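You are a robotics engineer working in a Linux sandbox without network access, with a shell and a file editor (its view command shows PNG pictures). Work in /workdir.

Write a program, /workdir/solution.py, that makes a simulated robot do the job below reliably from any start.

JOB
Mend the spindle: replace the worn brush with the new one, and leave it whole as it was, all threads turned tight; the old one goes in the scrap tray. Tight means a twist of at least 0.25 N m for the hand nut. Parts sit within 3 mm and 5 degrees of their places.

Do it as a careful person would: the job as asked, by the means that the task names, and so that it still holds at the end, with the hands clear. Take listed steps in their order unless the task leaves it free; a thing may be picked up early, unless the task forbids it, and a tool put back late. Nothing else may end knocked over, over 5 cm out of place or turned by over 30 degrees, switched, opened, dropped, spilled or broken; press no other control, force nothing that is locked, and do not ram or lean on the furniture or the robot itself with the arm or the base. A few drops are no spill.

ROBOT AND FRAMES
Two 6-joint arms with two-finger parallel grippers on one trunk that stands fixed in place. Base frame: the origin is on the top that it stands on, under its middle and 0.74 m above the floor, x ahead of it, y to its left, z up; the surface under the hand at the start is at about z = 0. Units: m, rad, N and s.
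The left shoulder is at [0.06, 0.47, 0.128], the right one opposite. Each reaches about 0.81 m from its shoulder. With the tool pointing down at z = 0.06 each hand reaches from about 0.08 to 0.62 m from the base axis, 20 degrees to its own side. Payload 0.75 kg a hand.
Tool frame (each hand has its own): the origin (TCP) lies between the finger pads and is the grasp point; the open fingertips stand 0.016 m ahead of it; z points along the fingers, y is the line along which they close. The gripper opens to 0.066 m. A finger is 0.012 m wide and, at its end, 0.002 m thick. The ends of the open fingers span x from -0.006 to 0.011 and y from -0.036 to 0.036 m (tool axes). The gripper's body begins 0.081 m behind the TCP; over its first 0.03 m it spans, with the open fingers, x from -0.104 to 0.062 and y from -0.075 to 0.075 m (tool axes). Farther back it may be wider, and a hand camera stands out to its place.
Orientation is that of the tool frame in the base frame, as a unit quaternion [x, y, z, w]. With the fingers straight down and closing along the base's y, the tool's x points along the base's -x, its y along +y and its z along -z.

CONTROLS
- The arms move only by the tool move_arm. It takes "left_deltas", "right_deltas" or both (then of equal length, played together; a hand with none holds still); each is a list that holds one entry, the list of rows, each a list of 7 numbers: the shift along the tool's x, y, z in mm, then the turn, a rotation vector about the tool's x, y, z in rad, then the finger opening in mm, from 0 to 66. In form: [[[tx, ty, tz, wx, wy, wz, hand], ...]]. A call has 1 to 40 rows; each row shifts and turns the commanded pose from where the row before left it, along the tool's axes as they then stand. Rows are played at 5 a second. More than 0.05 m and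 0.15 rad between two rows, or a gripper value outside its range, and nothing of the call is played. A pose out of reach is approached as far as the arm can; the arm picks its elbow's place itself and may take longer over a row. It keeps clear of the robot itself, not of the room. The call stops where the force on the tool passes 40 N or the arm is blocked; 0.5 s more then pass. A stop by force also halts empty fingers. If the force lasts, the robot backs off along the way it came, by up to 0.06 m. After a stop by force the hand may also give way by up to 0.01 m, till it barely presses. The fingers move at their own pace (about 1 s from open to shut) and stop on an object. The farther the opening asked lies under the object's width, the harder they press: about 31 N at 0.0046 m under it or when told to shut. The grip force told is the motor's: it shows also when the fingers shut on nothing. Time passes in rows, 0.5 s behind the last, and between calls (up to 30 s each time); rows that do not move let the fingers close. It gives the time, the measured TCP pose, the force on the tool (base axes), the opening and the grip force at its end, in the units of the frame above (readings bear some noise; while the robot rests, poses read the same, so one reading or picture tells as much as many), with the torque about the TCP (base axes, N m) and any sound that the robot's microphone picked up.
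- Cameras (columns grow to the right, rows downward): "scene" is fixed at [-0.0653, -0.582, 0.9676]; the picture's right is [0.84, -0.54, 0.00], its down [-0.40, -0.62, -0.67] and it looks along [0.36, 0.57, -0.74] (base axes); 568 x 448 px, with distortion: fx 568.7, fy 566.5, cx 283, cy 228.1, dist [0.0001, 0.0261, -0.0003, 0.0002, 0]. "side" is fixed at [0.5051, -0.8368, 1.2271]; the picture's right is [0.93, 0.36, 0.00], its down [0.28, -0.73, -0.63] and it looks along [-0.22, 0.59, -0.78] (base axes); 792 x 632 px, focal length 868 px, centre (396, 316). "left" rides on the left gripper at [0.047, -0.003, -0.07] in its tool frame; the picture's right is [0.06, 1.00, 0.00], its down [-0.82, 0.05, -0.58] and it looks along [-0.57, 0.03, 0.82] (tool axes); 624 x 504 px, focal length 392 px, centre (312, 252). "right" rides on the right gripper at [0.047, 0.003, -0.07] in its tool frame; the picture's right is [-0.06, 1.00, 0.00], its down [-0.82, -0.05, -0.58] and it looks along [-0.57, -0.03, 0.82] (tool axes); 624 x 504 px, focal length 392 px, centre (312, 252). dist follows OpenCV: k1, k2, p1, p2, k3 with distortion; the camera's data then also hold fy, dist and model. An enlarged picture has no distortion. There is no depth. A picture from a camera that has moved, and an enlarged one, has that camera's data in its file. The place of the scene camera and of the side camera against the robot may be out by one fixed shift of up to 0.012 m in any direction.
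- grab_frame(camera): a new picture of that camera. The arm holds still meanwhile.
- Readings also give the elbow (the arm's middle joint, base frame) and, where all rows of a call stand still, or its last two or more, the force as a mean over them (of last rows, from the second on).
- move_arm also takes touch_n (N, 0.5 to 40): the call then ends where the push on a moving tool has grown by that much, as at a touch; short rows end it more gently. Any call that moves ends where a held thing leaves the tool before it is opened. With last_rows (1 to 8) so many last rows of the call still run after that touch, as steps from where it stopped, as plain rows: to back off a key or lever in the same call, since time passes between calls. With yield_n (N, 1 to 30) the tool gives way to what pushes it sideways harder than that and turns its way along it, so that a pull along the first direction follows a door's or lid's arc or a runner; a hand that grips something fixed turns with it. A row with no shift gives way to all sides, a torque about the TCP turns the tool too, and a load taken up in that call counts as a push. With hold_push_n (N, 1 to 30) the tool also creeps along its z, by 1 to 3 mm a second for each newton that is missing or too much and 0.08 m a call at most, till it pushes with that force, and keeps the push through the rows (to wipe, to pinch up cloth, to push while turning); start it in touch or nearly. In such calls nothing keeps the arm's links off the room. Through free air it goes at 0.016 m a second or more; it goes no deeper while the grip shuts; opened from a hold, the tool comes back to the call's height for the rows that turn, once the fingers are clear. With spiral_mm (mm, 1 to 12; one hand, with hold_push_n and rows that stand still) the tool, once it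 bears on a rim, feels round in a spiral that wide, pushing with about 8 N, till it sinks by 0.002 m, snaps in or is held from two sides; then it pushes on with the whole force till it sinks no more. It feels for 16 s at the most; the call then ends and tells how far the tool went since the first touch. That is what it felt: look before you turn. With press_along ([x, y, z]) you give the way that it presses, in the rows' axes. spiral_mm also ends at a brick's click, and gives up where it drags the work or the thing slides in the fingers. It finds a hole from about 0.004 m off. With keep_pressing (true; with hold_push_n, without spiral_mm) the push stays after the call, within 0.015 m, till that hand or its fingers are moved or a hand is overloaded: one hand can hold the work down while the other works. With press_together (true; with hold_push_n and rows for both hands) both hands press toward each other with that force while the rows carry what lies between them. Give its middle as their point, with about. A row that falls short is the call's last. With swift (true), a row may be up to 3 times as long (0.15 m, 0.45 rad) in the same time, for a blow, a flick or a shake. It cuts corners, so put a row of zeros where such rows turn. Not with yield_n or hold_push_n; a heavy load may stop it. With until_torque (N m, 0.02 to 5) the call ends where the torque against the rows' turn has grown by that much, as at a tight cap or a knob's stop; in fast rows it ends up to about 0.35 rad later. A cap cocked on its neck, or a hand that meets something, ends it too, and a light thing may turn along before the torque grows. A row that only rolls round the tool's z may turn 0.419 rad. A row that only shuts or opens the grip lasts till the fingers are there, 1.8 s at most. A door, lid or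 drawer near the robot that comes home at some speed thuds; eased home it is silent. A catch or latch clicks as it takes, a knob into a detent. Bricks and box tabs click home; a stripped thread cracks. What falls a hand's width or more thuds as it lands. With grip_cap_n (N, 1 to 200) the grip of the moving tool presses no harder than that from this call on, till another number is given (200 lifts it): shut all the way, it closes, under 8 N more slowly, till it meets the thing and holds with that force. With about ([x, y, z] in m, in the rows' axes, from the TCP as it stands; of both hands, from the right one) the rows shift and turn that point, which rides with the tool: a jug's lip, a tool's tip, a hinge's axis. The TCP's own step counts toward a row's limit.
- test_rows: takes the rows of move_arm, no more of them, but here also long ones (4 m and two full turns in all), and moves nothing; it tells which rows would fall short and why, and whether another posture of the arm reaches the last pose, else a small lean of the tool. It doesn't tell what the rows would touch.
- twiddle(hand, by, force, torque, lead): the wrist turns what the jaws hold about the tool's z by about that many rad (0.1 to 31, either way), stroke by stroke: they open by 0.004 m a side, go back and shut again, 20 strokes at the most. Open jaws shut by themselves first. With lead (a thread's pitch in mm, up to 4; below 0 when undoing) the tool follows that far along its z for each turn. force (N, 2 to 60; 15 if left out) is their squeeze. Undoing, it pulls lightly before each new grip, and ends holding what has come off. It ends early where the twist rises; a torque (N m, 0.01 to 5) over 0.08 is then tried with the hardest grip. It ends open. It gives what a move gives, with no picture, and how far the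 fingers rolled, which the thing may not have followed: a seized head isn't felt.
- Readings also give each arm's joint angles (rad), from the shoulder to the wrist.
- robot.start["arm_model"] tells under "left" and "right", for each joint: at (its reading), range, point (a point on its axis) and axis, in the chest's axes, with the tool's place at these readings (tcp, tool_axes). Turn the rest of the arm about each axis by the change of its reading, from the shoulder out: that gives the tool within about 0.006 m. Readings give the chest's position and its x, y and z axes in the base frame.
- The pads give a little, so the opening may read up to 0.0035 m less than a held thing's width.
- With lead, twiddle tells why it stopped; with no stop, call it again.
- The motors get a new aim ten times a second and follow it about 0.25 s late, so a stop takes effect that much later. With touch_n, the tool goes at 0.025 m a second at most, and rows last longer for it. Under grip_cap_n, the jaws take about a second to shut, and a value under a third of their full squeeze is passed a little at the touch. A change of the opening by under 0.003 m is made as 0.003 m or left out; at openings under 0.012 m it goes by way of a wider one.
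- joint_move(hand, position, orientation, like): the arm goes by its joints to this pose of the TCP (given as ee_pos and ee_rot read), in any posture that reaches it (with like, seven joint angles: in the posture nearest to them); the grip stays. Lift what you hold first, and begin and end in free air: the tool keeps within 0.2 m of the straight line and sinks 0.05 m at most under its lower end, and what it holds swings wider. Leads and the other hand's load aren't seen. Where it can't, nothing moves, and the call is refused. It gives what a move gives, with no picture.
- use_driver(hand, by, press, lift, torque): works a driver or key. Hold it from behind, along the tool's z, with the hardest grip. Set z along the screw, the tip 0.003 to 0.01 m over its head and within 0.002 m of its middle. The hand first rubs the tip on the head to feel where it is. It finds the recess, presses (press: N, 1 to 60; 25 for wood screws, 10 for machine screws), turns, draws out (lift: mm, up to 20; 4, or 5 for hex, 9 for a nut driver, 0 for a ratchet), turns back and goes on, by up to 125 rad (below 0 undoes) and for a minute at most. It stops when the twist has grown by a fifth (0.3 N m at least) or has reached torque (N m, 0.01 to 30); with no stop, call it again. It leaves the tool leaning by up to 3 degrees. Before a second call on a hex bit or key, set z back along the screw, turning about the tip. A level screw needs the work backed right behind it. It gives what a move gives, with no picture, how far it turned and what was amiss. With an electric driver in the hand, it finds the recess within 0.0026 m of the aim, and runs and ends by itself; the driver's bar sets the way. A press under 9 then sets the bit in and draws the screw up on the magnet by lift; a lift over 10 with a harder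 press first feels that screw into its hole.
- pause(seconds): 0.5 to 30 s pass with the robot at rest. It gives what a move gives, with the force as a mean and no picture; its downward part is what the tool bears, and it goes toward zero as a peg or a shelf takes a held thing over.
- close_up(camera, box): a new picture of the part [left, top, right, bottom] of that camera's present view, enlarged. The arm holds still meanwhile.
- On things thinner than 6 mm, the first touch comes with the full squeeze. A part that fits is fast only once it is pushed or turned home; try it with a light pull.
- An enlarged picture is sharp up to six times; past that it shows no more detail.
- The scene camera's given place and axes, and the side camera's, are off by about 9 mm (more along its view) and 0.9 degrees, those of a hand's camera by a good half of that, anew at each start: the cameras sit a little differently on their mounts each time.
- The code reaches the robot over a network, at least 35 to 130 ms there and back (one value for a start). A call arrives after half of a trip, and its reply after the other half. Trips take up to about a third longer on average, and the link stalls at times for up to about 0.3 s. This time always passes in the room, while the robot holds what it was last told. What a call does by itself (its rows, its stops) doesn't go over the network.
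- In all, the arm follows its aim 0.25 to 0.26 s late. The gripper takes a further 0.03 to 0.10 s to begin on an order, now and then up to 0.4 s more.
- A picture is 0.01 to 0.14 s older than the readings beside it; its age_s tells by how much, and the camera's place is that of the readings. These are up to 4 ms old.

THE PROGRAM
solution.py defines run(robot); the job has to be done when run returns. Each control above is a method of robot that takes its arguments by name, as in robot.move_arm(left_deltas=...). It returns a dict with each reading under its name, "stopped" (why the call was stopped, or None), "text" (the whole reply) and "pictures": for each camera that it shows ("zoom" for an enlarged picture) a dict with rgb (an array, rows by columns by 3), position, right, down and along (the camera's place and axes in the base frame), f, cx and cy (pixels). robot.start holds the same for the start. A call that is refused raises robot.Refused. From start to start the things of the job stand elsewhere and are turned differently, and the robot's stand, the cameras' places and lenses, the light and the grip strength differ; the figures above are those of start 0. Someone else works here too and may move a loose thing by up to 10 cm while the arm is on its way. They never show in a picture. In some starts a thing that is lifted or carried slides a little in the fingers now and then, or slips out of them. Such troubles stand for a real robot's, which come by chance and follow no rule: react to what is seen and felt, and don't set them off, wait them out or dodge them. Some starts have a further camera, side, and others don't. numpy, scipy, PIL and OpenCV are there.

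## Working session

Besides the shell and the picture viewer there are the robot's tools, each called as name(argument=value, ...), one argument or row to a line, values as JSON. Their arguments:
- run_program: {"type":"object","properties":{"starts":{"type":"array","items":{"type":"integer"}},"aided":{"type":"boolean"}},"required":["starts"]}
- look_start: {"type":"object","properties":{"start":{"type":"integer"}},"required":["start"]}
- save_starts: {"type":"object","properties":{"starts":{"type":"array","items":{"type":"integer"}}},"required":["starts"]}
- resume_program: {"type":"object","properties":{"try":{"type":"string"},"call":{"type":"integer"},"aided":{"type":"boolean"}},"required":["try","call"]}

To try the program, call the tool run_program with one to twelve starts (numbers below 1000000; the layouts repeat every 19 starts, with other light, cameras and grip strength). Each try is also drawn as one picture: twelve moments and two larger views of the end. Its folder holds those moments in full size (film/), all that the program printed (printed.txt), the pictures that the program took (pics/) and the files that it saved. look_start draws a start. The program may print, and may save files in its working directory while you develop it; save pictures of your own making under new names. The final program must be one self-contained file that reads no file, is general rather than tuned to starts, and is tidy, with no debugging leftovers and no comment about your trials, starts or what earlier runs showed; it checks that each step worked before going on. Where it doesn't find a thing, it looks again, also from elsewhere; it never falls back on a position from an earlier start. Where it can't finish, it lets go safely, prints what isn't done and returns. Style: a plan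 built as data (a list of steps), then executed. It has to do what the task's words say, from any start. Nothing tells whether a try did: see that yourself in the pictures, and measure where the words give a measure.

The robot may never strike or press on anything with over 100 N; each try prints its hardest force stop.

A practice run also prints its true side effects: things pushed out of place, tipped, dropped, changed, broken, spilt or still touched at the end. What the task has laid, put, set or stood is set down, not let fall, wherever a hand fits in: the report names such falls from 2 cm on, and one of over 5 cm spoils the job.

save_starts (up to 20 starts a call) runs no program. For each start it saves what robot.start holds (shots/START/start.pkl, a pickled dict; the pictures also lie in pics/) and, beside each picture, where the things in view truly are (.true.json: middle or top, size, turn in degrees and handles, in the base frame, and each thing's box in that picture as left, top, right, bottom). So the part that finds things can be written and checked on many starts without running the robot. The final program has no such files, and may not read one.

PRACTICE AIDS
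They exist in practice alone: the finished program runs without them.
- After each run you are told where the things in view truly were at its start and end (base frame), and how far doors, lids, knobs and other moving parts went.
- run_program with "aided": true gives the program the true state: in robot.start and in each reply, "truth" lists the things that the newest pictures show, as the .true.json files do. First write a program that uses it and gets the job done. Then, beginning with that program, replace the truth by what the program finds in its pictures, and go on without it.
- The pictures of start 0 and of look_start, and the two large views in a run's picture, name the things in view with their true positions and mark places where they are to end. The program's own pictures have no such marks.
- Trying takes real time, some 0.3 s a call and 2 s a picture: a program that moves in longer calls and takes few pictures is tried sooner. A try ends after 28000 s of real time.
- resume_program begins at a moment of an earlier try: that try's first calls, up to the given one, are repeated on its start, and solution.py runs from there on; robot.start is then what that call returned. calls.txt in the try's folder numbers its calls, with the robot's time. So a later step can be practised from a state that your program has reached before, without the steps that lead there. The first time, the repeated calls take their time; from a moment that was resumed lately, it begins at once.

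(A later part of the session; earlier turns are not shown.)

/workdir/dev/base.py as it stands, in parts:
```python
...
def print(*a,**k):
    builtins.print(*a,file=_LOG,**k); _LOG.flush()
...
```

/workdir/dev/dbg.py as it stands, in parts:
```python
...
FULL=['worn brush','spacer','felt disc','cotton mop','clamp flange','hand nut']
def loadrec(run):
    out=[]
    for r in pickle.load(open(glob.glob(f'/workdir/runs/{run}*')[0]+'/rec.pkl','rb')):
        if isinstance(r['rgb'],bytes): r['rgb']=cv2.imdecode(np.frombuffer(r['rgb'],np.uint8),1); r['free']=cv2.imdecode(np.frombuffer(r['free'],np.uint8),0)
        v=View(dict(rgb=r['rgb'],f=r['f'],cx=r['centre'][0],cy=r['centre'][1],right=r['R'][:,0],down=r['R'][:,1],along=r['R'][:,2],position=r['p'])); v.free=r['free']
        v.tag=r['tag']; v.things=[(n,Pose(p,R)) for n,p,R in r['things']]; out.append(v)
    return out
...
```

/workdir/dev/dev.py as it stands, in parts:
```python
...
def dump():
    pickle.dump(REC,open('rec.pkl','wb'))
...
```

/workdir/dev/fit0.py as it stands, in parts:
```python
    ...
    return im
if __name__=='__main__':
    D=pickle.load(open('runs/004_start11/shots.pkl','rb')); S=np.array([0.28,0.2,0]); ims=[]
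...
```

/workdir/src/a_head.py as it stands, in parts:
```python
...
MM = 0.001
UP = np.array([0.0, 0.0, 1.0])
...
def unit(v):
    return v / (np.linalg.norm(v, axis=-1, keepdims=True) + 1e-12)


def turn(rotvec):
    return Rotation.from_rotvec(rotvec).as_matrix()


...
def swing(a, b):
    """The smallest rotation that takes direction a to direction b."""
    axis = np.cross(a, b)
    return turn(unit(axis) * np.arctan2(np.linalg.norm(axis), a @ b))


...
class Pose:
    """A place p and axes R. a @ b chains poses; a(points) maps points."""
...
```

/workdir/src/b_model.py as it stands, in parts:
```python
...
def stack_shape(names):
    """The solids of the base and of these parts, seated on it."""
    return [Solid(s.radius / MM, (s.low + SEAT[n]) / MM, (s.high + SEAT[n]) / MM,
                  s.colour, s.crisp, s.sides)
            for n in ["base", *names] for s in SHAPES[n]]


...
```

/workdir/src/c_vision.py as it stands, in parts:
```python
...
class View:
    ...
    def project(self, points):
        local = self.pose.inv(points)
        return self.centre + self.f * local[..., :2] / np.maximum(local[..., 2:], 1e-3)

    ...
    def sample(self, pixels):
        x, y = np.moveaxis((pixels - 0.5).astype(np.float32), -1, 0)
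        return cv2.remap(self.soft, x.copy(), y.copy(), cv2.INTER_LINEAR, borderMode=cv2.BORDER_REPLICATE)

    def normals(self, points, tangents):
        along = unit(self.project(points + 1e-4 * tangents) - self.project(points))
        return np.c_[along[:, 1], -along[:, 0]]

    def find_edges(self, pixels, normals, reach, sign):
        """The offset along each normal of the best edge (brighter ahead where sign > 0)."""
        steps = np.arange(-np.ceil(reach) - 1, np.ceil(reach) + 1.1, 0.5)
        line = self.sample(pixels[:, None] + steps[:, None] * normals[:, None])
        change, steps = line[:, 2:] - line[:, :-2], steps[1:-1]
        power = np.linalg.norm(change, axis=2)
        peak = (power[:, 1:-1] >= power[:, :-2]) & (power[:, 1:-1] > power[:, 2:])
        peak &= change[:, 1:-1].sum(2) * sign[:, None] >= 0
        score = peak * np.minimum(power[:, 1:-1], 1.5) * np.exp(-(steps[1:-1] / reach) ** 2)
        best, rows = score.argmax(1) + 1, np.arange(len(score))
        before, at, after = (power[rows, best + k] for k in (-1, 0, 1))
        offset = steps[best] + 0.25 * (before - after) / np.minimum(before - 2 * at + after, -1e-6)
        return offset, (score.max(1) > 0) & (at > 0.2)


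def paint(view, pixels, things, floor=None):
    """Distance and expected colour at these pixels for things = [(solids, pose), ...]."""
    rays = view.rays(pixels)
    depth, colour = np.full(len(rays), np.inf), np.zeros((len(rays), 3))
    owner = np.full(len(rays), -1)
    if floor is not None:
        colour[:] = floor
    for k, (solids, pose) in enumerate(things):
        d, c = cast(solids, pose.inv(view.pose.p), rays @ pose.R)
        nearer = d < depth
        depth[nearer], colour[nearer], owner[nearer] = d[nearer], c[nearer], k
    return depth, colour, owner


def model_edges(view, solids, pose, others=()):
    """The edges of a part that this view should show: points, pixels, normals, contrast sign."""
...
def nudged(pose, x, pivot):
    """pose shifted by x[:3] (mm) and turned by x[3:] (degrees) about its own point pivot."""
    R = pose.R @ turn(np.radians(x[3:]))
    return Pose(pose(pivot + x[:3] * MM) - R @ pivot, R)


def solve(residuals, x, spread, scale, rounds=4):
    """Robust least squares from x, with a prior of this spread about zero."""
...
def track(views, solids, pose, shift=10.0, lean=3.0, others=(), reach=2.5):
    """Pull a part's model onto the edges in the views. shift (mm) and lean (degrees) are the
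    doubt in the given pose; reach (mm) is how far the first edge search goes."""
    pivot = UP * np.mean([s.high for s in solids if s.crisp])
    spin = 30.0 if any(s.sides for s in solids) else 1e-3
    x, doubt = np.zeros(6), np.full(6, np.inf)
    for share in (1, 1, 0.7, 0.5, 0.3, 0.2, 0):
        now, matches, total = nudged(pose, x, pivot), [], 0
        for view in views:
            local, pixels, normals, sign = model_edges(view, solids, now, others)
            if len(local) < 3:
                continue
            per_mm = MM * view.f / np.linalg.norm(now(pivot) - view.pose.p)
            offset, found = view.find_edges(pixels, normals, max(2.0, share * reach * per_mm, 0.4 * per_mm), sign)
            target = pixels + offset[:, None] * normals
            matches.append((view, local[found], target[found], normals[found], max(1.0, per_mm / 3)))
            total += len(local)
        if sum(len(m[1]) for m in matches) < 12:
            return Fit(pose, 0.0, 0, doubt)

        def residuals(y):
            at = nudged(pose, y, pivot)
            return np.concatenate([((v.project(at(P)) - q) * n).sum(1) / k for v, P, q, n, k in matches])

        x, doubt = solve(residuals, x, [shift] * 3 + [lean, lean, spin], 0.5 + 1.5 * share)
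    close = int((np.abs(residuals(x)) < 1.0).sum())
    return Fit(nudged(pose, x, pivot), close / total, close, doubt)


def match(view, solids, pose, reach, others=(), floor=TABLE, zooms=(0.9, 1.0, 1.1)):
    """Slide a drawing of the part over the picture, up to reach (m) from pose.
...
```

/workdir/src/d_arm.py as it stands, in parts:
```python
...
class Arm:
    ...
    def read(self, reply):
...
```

```bash
cd /workdir; ls runs; cat > dev/t2.py <<'EOF'
exec(open('/workdir/dev/dbg.py').read())
for f in sys.argv[1:]:
    D=pickle.load(open(f+'/data.pkl','rb')); S=D['S']
    for d in D['data']:
        o=Pose(d['op'],d['oR']); E=swing(o.axis,UP); c=d['p']+E@(o(UP*0.14)-d['p'])-S-UP*0.14
        y=np.arctan2(S[1]-(0.47 if d['side']=='left' else -0.47),S[0]-0.06); Z=turn(-UP*y)
        print(d['side'][0],d['key'],np.round(Z@c*1000,1),np.round(np.degrees(Z@o.axis)[:2],1),round(d['share'],2))
EOF
python3 dev/t2.py runs/*_start11 2>/dev/null | head -0; python3 dev/t2.py $(ls -d runs/00[7-9]_start3)
```

```text
002_start3
003_start3
004_start11
005_start11
006_start11
007_start11
007_start14
007_start17
007_start3
l (0.04, 0, 0.3, 0) [  5.5 -10.5   5.1] [-3.9  0.9] 0.63
l (0.04, 0, 0.24, 0) [ 5.1 -9.4  4. ] [-3.9  1.3] 0.65
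l (0.04, 0.015, 0.24, 0) [ 6.4 -8.9  3.7] [-4.   0.8] 0.62
l (0.04, 0, 0.24, 0) [ 5.2 -9.3  3.9] [-4.   1.4] 0.65
l (0.04, -0.015, 0.24, 0) [  4.3 -10.6   3.9] [-3.8  1.4] 0.65
l (0.04, 0, 0.24, 0) [ 5.5 -9.3  3.9] [-4.   1.3] 0.62
l (0.07, 0, 0.24, 0) [ 4.4 -7.9  4.8] [-4.   1.1] 0.65
l (0.04, 0, 0.24, 0) [ 5.4 -9.3  3.9] [-4.   1.3] 0.64
l (0.01, 0, 0.24, 0) [  8.9 -12.9   2.1] [-2.1  0.1] 0.45
l (0.04, 0, 0.24, 0) [ 5.3 -9.4  4.2] [-3.9  1.4] 0.66
l (0.1, 0, 0.26, 0.87) [-0.1 -4.2 12.4] [-4.1  3.7] 0.63
l (0.1, 0, 0.2, 0.87) [14.1 -2.  10.9] [0.8 2.7] 0.32
l (0.1, 0.015, 0.2, 0.87) [14.9 -2.2 11.2] [0.2 1.9] 0.31
l (0.1, 0, 0.2, 0.87) [14.3 -1.8 10.9] [0.7 2.4] 0.28
l (0.1, -0.015, 0.2, 0.87) [13.6 -2.  10.5] [1.3 2.8] 0.31
l (0.1, 0, 0.2, 0.87) [14.2 -2.1 10.6] [0.7 2.5] 0.32
l (0.1, 0, 0.15, 0.87) [11.3  0.1 11.3] [ 1. -1.] 0.23
l (0.1, 0, 0.1, 0.87) [-0.2 12.2 10.7] [-3.6  3.3] 0.62
l (0.1, 0, 0.15, 0.87) [11.   4.6 12.2] [0.1 1.5] 0.29
l (0.1, 0, 0.2, 0.87) [14.5 -2.4 11.9] [1. 3.] 0.32
l (0.07, 0, 0.2, 0.87) [ 6.2 -2.8  4.2] [-4.4  1.6] 0.31
l (0.14, 0, 0.2, 0.87) [13.3  0.3 14.4] [0.2 2.8] 0.31
l (0.1, 0, 0.2, 0.87) [14.  -1.9 11.2] [0.9 2.8] 0.31
l (0.03, 0, 0.23, 0.87) [ 33.5 -14.4  -2. ] [ 2.  -3.5] 0.21
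l (0.1, 0, 0.24, 0.6) [ 1.5 -4.9 10.7] [-4.1  3. ] 0.67
r (0.1, 0, 0.26, 0.87) [1.2 2.1 5.9] [-1.  -2.1] 0.6
r (0.1, 0, 0.2, 0.87) [0.2 1.  5.1] [-1.  -2.2] 0.67
r (0.1, 0.015, 0.2, 0.87) [-0.4  1.5  4.6] [-0.9 -2.2] 0.67
r (0.1, 0, 0.2, 0.87) [0.1 1.  5.1] [-0.9 -2.2] 0.67
r (0.1, -0.015, 0.2, 0.87) [0.7 0.7 5.2] [-1.  -2.3] 0.68
r (0.1, 0, 0.2, 0.87) [0.1 1.  4.9] [-1.  -2.2] 0.67
r (0.1, 0, 0.15, 0.87) [0.9 0.7 3.9] [-0.9 -2. ] 0.69
r (0.1, 0, 0.1, 0.87) [1.  0.1 3.7] [-0.8 -2.1] 0.63
r (0.1, 0, 0.15, 0.87) [1.  1.5 4.3] [-0.9 -2. ] 0.7
r (0.1, 0, 0.2, 0.87) [0.1 1.2 5.2] [-0.9 -2.2] 0.66
r (0.07, 0, 0.2, 0.87) [0.5 2.4 5.5] [-0.8 -2.2] 0.67
r (0.14, 0, 0.2, 0.87) [-0.4 -0.3  4.7] [-1.  -2.2] 0.7
r (0.1, 0, 0.2, 0.87) [0.5 1.3 5.1] [-1.  -2.2] 0.66
r (0.03, 0, 0.23, 0.87) [ 37.9   0.5 -19. ] [ 1.1 -0.8] 0.25
r (0.1, 0, 0.24, 0.6) [0.5 0.5 4.9] [-0.8 -1.5] 0.6
```

```bash
cd /workdir; python3 - <<'EOF'
s=open('/workdir/src/c_vision.py').read()
old=s[s.index("    def find_edges"):s.index("def paint")]
new='''    def find_edges(self, pixels, normals, reach, sign):
        """The offset along each normal of the best edge (brighter ahead where sign > 0).
        A long search is blurred, so that it passes over fine lines."""
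        pitch = max(0.5, reach / 12)
        count = int(np.ceil(reach / pitch)) + 3
        steps = np.arange(-count, count + 1) * pitch
        line = self.sample(pixels[:, None] + steps[:, None] * normals[:, None])
        if reach > 4:
            line = cv2.GaussianBlur(line, (9, 1), reach / pitch / 8, borderType=cv2.BORDER_REPLICATE)
        change, steps = line[:, 2:] - line[:, :-2], steps[1:-1]
        power = np.linalg.norm(change, axis=2)
        peak = (power[:, 1:-1] >= power[:, :-2]) & (power[:, 1:-1] > power[:, 2:])
        peak &= change[:, 1:-1].sum(2) * sign[:, None] >= 0
        score = peak * np.minimum(power[:, 1:-1], 2.5) * np.exp(-(steps[1:-1] / reach) ** 2)
        best, rows = score.argmax(1) + 1, np.arange(len(score))
        before, at, after = (power[rows, best + k] for k in (-1, 0, 1))
        offset = steps[best] + 0.5 * pitch * (before - after) / np.minimum(before - 2 * at + after, -1e-6)
        return offset, (score.max(1) > 0) & (at > 0.2)


'''
s=s.replace(old,new)
s=s.replace("for share in (1, 1, 0.7, 0.5, 0.3, 0.2, 0):","for share in (1, 1, 1, 0.7, 0.5, 0.3, 0.15, 0)[0 if reach > 2 else 2:]:")
s=s.replace("x, doubt = solve(residuals, x, [shift] * 3 + [lean, lean, spin], 0.5 + 1.5 * share)","x, doubt = solve(residuals, x, [shift] * 3 + [lean, lean, spin], 0.5 + reach * share)")
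open('/workdir/src/c_vision.py','w').write(s)
EOF
cat > dev/t3.py <<'EOF'
exec(open('/workdir/dev/dbg.py').read())
import time
sol=stack_shape(FULL)
for run in ['007_start3','007_start11','007_start14','007_start17']:
    vs=loadrec(run); D=pickle.load(open(f'runs/{run}/data.pkl','rb')); S=D['S']; o=[]; t=time.time()
    for v,d in zip(vs,D['data']):
        p,sc=match(v,sol,Pose(S),0.05,floor=None); p,sc=match(v,sol,p,0.01,floor=None,zooms=(.95,1,1.05))
        f=track([v],sol,p,reach=5,lean=5,shift=20)
        if f.share<0.55: f=track([v],sol,f.pose,reach=5,lean=5,shift=20)
        f=track([v],sol,f.pose,reach=1.5,shift=50,lean=20)
        o.append(f'{d["share"]:.2f}>{f.share:.2f}'[1:]); d.update(op=f.pose.p,oR=f.pose.R,share=f.share,spread=f.spread)
    print(run,' '.join(o),round(time.time()-t,1)); pickle.dump(D,open(f'tmp/{run}.pkl','wb'))
EOF
python3 dev/t3.py
```

```text
007_start3 .63>0.63 .65>0.63 .62>0.61 .65>0.64 .65>0.65 .62>0.62 .65>0.65 .64>0.64 .45>0.60 .66>0.65 .63>0.62 .32>0.68 .31>0.68 .28>0.67 .31>0.68 .32>0.69 .23>0.66 .62>0.62 .29>0.68 .32>0.69 .31>0.68 .31>0.71 .31>0.69 .21>0.20 .67>0.68 .60>0.57 .67>0.65 .67>0.68 .67>0.66 .68>0.68 .67>0.67 .69>0.69 .63>0.63 .70>0.69 .66>0.65 .67>0.67 .70>0.72 .66>0.64 .25>0.74 .60>0.63 11.7
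007_start11 .58>0.58 .55>0.55 .60>0.60 .55>0.56 .55>0.56 .54>0.54 .58>0.58 .55>0.55 .62>0.63 .55>0.54 .24>0.57 .68>0.67 .66>0.66 .68>0.67 .67>0.65 .68>0.67 .62>0.63 .58>0.58 .64>0.61 .69>0.68 .66>0.65 .66>0.64 .68>0.68 .39>0.74 .59>0.59 .52>0.52 .68>0.70 .67>0.66 .70>0.70 .69>0.69 .71>0.71 .70>0.69 .67>0.67 .69>0.70 .68>0.70 .72>0.72 .69>0.69 .70>0.71 .53>0.66 .65>0.63 11.2
007_start14 .65>0.65 .66>0.66 .64>0.63 .66>0.66 .61>0.60 .68>0.68 .61>0.61 .65>0.65 .62>0.63 .64>0.64 .60>0.62 .68>0.68 .67>0.67 .67>0.67 .67>0.68 .68>0.68 .69>0.68 .63>0.63 .69>0.70 .67>0.68 .73>0.75 .68>0.69 .68>0.68 .33>0.32 .62>0.63 .30>0.65 .69>0.69 .69>0.68 .69>0.69 .69>0.68 .70>0.69 .70>0.70 .69>0.69 .70>0.70 .68>0.68 .63>0.63 .70>0.71 .71>0.71 .29>0.83 .61>0.61 10.7
007_start17 .69>0.68 .66>0.65 .64>0.63 .67>0.65 .67>0.65 .67>0.66 .66>0.65 .67>0.66 .61>0.60 .65>0.65 .68>0.69 .68>0.70 .70>0.70 .71>0.70 .69>0.69 .68>0.69 .71>0.70 .71>0.71 .70>0.70 .68>0.68 .66>0.68 .70>0.70 .70>0.69 .25>0.65 .67>0.68 .59>0.59 .70>0.70 .71>0.71 .68>0.69 .70>0.69 .68>0.69 .70>0.70 .63>0.63 .69>0.71 .67>0.67 .64>0.63 .69>0.69 .69>0.70 .29>0.72 .61>0.62 10.6
```

```bash
cd /workdir; cat > dev/geom.py <<'EOF'
exec(open('/workdir/dev/dbg.py').read())
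def adjust(items,sol,fixed,floor=0.15):
    """items: (view,pose[,others]); prints per-rim radius and height corrections."""
    keys=[]; rows=[]
    for it in items:
        v,pose=it[:2]; oth=it[2] if len(it)>2 else ()
        loc,px,n,sg=model_edges(v,sol,pose,oth); per=MM*v.f/np.linalg.norm(pose(loc.mean(0))-v.pose.p)
        off,ok=v.find_edges(px,n,max(2.5,1.0*per),sg); loc,px,n,off=loc[ok],px[ok],n[ok],off[ok]
        d=lambda Q:((v.project(Q)-px)*n).sum(1)*100
        rad=unit(loc*[1,1,0]); Jr=d(pose(loc+rad*1e-5)); Jz=d(pose(loc+UP*1e-5)); piv=loc.mean(0)*UP
        Jp=np.stack([d(nudged(pose,e*0.01,piv)(loc)) for e in np.eye(6)],1); r=np.hypot(loc[:,0],loc[:,1]); ks=[]
        for P,rr in zip(loc,r):
            c=[(k,s) for k,s in enumerate(sol) if s.low-1e-6<=P[2]<=s.high+1e-6 and (abs(s.radius-rr)<1e-6 or (s.sides and 0.9*s.radius<rr<=s.radius))]
            k,s=c[0]; ks.append((('r',k),('lo',k) if abs(P[2]-s.low)<1e-6 else ('hi',k) if abs(P[2]-s.high)<1e-6 else None))
        rows.append((ks,Jr,Jz,Jp,off))
        keys+= [a for k in ks for a in k if a and a not in keys]
    keys=sorted(set(keys),key=lambda a:(a[1],a[0])); N=len(keys)+6*len(rows); J=[];b=[]
    for i,(ks,Jr,Jz,Jp,off) in enumerate(rows):
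        A=np.zeros((len(off),N)); A[:,len(keys)+6*i:len(keys)+6*i+6]=Jp
        for j,(a,c) in enumerate(ks):
            A[j,keys.index(a)]=Jr[j]
            if c: A[j,keys.index(c)]=Jz[j]
        J.append(A);b.append(off)
    J=np.vstack(J);b=np.concatenate(b); x=np.zeros(N); pr=np.r_[[1e6 if k in fixed else 1 for k in keys],np.ones(N-len(keys))*0.05]
    for sc in (2,1,1,.5,.5,.5,.5):
        w=1/(1+((J@x-b)/sc)**2); x=np.linalg.solve(J.T@(J*w[:,None])+np.diag(pr),J.T@(w*b))
    res=J@x-b; print('median',np.median(np.abs(res)))
    for k,s in enumerate(sol):
        o=''
        for nm,val in (('r',s.radius),('lo',s.low),('hi',s.high)):
            if (nm,k) in keys:
                i=keys.index((nm,k)); m=J[:,i]!=0; o+=f' {nm} {val*1000:.1f}>{val*1000+x[i]:.2f} ({m.sum()},{np.mean(np.abs(res[m])<.7):.2f})'
        if o: print(k,o)
if __name__=='__main__':
    items=[]
    for run in ['007_start3','007_start11','007_start14','007_start17']:
        vs=loadrec(run); D=pickle.load(open(f'tmp/{run}.pkl','rb'))
        items+=[(v,Pose(d['op'],d['oR'])) for v,d in zip(vs,D['data']) if d['share']>0.5][::2]
    adjust(items,stack_shape(FULL),{('r',10),('lo',10)})
EOF
python3 dev/geom.py
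```

```text
median 0.21561571510504862
5  r 25.0>25.29 (93,0.88) hi 58.2>58.41 (93,0.88)
6  r 18.0>18.14 (293,0.65) lo 58.2>58.29 (207,0.62) hi 70.9>70.68 (34,1.00)
8  r 19.0>19.23 (87,0.86) lo 71.0>70.93 (65,0.98)
10  r 51.0>51.00 (7207,0.78) lo 85.0>85.00 (1992,0.85) hi 102.7>102.88 (3484,0.84)
11  r 25.0>25.30 (462,0.79) hi 103.0>102.84 (462,0.79)
12  r 18.0>18.51 (227,0.40) lo 103.0>103.20 (188,0.29)
14  r 51.0>51.09 (12871,0.91) lo 115.7>115.50 (3445,0.93) hi 133.4>133.08 (7519,0.93)
15  r 25.0>25.40 (3005,0.92) lo 115.5>115.53 (105,0.21) hi 133.7>133.23 (2884,0.94)
16  r 18.0>18.15 (1704,0.55) lo 133.7>133.22 (1219,0.60) hi 146.4>146.24 (57,0.74)
18  r 29.0>28.45 (7818,0.84) lo 146.5>145.96 (2869,0.87) hi 150.5>150.06 (4511,0.81)
19  r 16.0>15.66 (4537,0.86) lo 150.5>150.07 (1569,0.87) hi 163.5>162.91 (1985,0.84)
21  r 12.0>11.69 (1643,0.65) lo 163.5>162.79 (1014,0.54) hi 169.5>168.77 (372,0.90)
22  r 21.0>20.58 (8991,0.91) lo 169.8>168.71 (2528,0.87) hi 183.8>183.36 (4484,0.92)
```

```bash
cd /workdir && ls . src dev runs tmp && cat src/a_head.py src/b_model.py
```

```text
.:
dev
pics
runs
shots
solution.py
src
start0
tmp

dev:
base.py
dbg.py
dev.py
e1.py
e2.py
e3.py
e4.py
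e5.py
fing0.py
fit0.py
geom.py
mk.sh
mont.py
t1.py
t2.py
t3.py
vr.py

runs:
002_start3
003_start3
004_start11
005_start11
006_start11
007_start11
007_start14
007_start17
007_start3

src:
a_head.py
b_model.py
c_vision.py
d_arm.py

tmp:
007_start11.pkl
007_start14.pkl
007_start17.pkl
007_start3.pkl
a.jpg
a.png
b.jpg
left0.jpg
left1.jpg
scene0.jpg
scene1.jpg
side0.jpg
side1.jpg
import cv2
import numpy as np
from scipy.spatial.transform import Rotation

MM = 0.001
UP = np.array([0.0, 0.0, 1.0])


# ---------------------------------------------------------------- geometry

def unit(v):
    return v / (np.linalg.norm(v, axis=-1, keepdims=True) + 1e-12)


def turn(rotvec):
    return Rotation.from_rotvec(rotvec).as_matrix()


def rotvec(matrix):
    return Rotation.from_matrix(matrix).as_rotvec()


def swing(a, b):
    """The smallest rotation that takes direction a to direction b."""
    axis = np.cross(a, b)
    return turn(unit(axis) * np.arctan2(np.linalg.norm(axis), a @ b))


def heading(angle):
    return np.array([np.cos(angle), np.sin(angle), 0.0])


def flat(v):
    return np.array([v[0], v[1], 0.0])


class Pose:
    """A place p and axes R. a @ b chains poses; a(points) maps points."""

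    def __init__(self, p=(0, 0, 0), R=None):
        self.p = np.array(p, float)
        self.R = np.eye(3) if R is None else np.array(R, float)

    def __matmul__(self, other):
        return Pose(self(other.p), self.R @ other.R)

    def __call__(self, points):
        return np.asarray(points) @ self.R.T + self.p

    @property
    def inv(self):
        return Pose(-self.R.T @ self.p, self.R.T)

    @property
    def axis(self):
        return self.R[:, 2]

    def raised(self, height):
        return Pose(self.p + height * self.axis, self.R)

    def shifted(self, offset):
        return Pose(self.p + offset, self.R)


# ---------------------------------------------------------------- the parts

BLACK, CREAM, RED = (38, 37, 36), (165, 160, 135), (140, 50, 52)
STEEL, BRASS, BLUE = (150, 150, 150), (150, 105, 25), (45, 70, 105)
WOOD, STRAW, TABLE = (170, 115, 60), (150, 112, 52), (122, 96, 72)
HOLE = (30, 26, 22)


class Solid:
    """An upright cylinder, or an eight-sided prism, of a part (sizes in mm)."""

    def __init__(self, radius, low, high, colour, crisp=True, sides=0):
        self.radius, self.low, self.high = radius * MM, low * MM, high * MM
        self.colour, self.crisp, self.sides = colour, crisp, sides


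def wheel(body, hub, crisp):
    return [Solid(51 if crisp else 49, 0, 17.7, body, crisp), Solid(25, -0.2, 18, hub),
            Solid(18, 18, 30.7, hub), Solid(6, -0.3, 30.8, HOLE)]


SHAPES = {
    "base": [Solid(55, 0, 10, BLUE, False), Solid(22, 10, 34, BLUE, False),
             Solid(22, 34, 40, STEEL), Solid(5, 40, 180, STEEL)],
    "worn brush": wheel(BLACK, BLACK, False),
    "new brush": wheel(STRAW, WOOD, False),
    "spacer": [Solid(19, 0, 14, BRASS), Solid(6, -0.1, 14.1, HOLE)],
    "felt disc": wheel(RED, BLACK, True),
    "cotton mop": wheel(CREAM, BLACK, True),
    "clamp flange": [Solid(29, 0, 4, STEEL), Solid(16, 4, 17, STEEL), Solid(6, -0.1, 17.1, HOLE)],
    "hand nut": [Solid(12, 0, 6, STEEL), Solid(21, 6.3, 20.3, BLACK, sides=8)],
}
SEAT = {"base": 0.0, "worn brush": 40.2 * MM, "new brush": 40.2 * MM, "spacer": 71 * MM,
        "felt disc": 85 * MM, "cotton mop": 115.7 * MM, "clamp flange": 146.5 * MM,
        "hand nut": 163.5 * MM}


def stack_shape(names):
    """The solids of the base and of these parts, seated on it."""
    return [Solid(s.radius / MM, (s.low + SEAT[n]) / MM, (s.high + SEAT[n]) / MM,
                  s.colour, s.crisp, s.sides)
            for n in ["base", *names] for s in SHAPES[n]]


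def cast(solids, origin, rays):
    """For each ray in the solids' frame: the distance to the first hit and its shaded colour."""
    origin = np.broadcast_to(origin, rays.shape)
    depth = np.full(len(rays), np.inf)
    colour = np.zeros((len(rays), 3))
    safe = np.where(np.abs(rays[:, 2]) < 1e-9, 1e-9, rays[:, 2])
    a = (rays[:, :2] ** 2).sum(1) + 1e-12
    b = (origin[:, :2] * rays[:, :2]).sum(1)
    c = (origin[:, :2] ** 2).sum(1)
    for s in solids:
        if s.sides:
            angles = (np.arange(s.sides // 2) + 0.5) * 2 * np.pi / s.sides
            normals = np.array([np.cos(angles), np.sin(angles)])
            half = s.radius * np.cos(np.pi / s.sides)
            speed, start = rays[:, :2] @ normals + 1e-12, origin[:, :2] @ normals
            t0, t1 = (-half - start) / speed, (half - start) / speed
            enter, leave = np.minimum(t0, t1).max(1), np.maximum(t0, t1).min(1)
        else:
            root = np.sqrt(np.maximum(b * b - a * (c - s.radius ** 2), 0))
            enter, leave = (-b - root) / a, (-b + root) / a
        z0, z1 = (s.low - origin[:, 2]) / safe, (s.high - origin[:, 2]) / safe
        cap = np.minimum(z0, z1)
        first = np.maximum(enter, cap)
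        hit = (first < np.minimum(leave, np.maximum(z0, z1))) & (first > 0) & (first < depth)
        shade = np.where(cap[hit] > enter[hit], np.where(safe[hit] < 0, 1.0, 0.5), 0.72)
        depth[hit] = first[hit]
        colour[hit] = shade[:, None] * s.colour
    return depth, colour


def outline(solids, eye):
    """Points and tangents on the rims of the solids and on their sides as seen from eye."""
    points, tangents = [], []

    def segment(a, b, count):
        u = (np.arange(count)[:, None] + 1.0) / (count + 1)
        points.append(a + u * (b - a))
        tangents.append(np.tile(unit(b - a), (count, 1)))

    for s in solids:
        if not s.crisp:
            continue
        low, high = UP * s.low, UP * s.high
        count = int(np.clip((s.high - s.low) / (1.2 * MM), 0, 50))
        if s.sides:
            corners = [s.radius * heading(2 * np.pi * k / s.sides) for k in range(s.sides + 1)]
            for a, b in zip(corners, corners[1:]):
                segment(a + low, b + low, 8)
                segment(a + high, b + high, 8)
                segment(a + low, a + high, count)
            continue
        angles = np.linspace(0, 2 * np.pi, int(30 + 2000 * s.radius), endpoint=False)
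        ring = np.c_[np.cos(angles), np.sin(angles), 0 * angles]
        for level in (low, high):
            points.append(s.radius * ring + level)
            tangents.append(np.cross(UP, ring))
        away = np.hypot(eye[0], eye[1])
        if away > 1.2 * s.radius and count:
            for sign in (-1, 1):
                side = s.radius * heading(np.arctan2(eye[1], eye[0]) + sign * np.arccos(s.radius / away))
                segment(side + low, side + high, count)
    return np.vstack(points), np.vstack(tangents)
```

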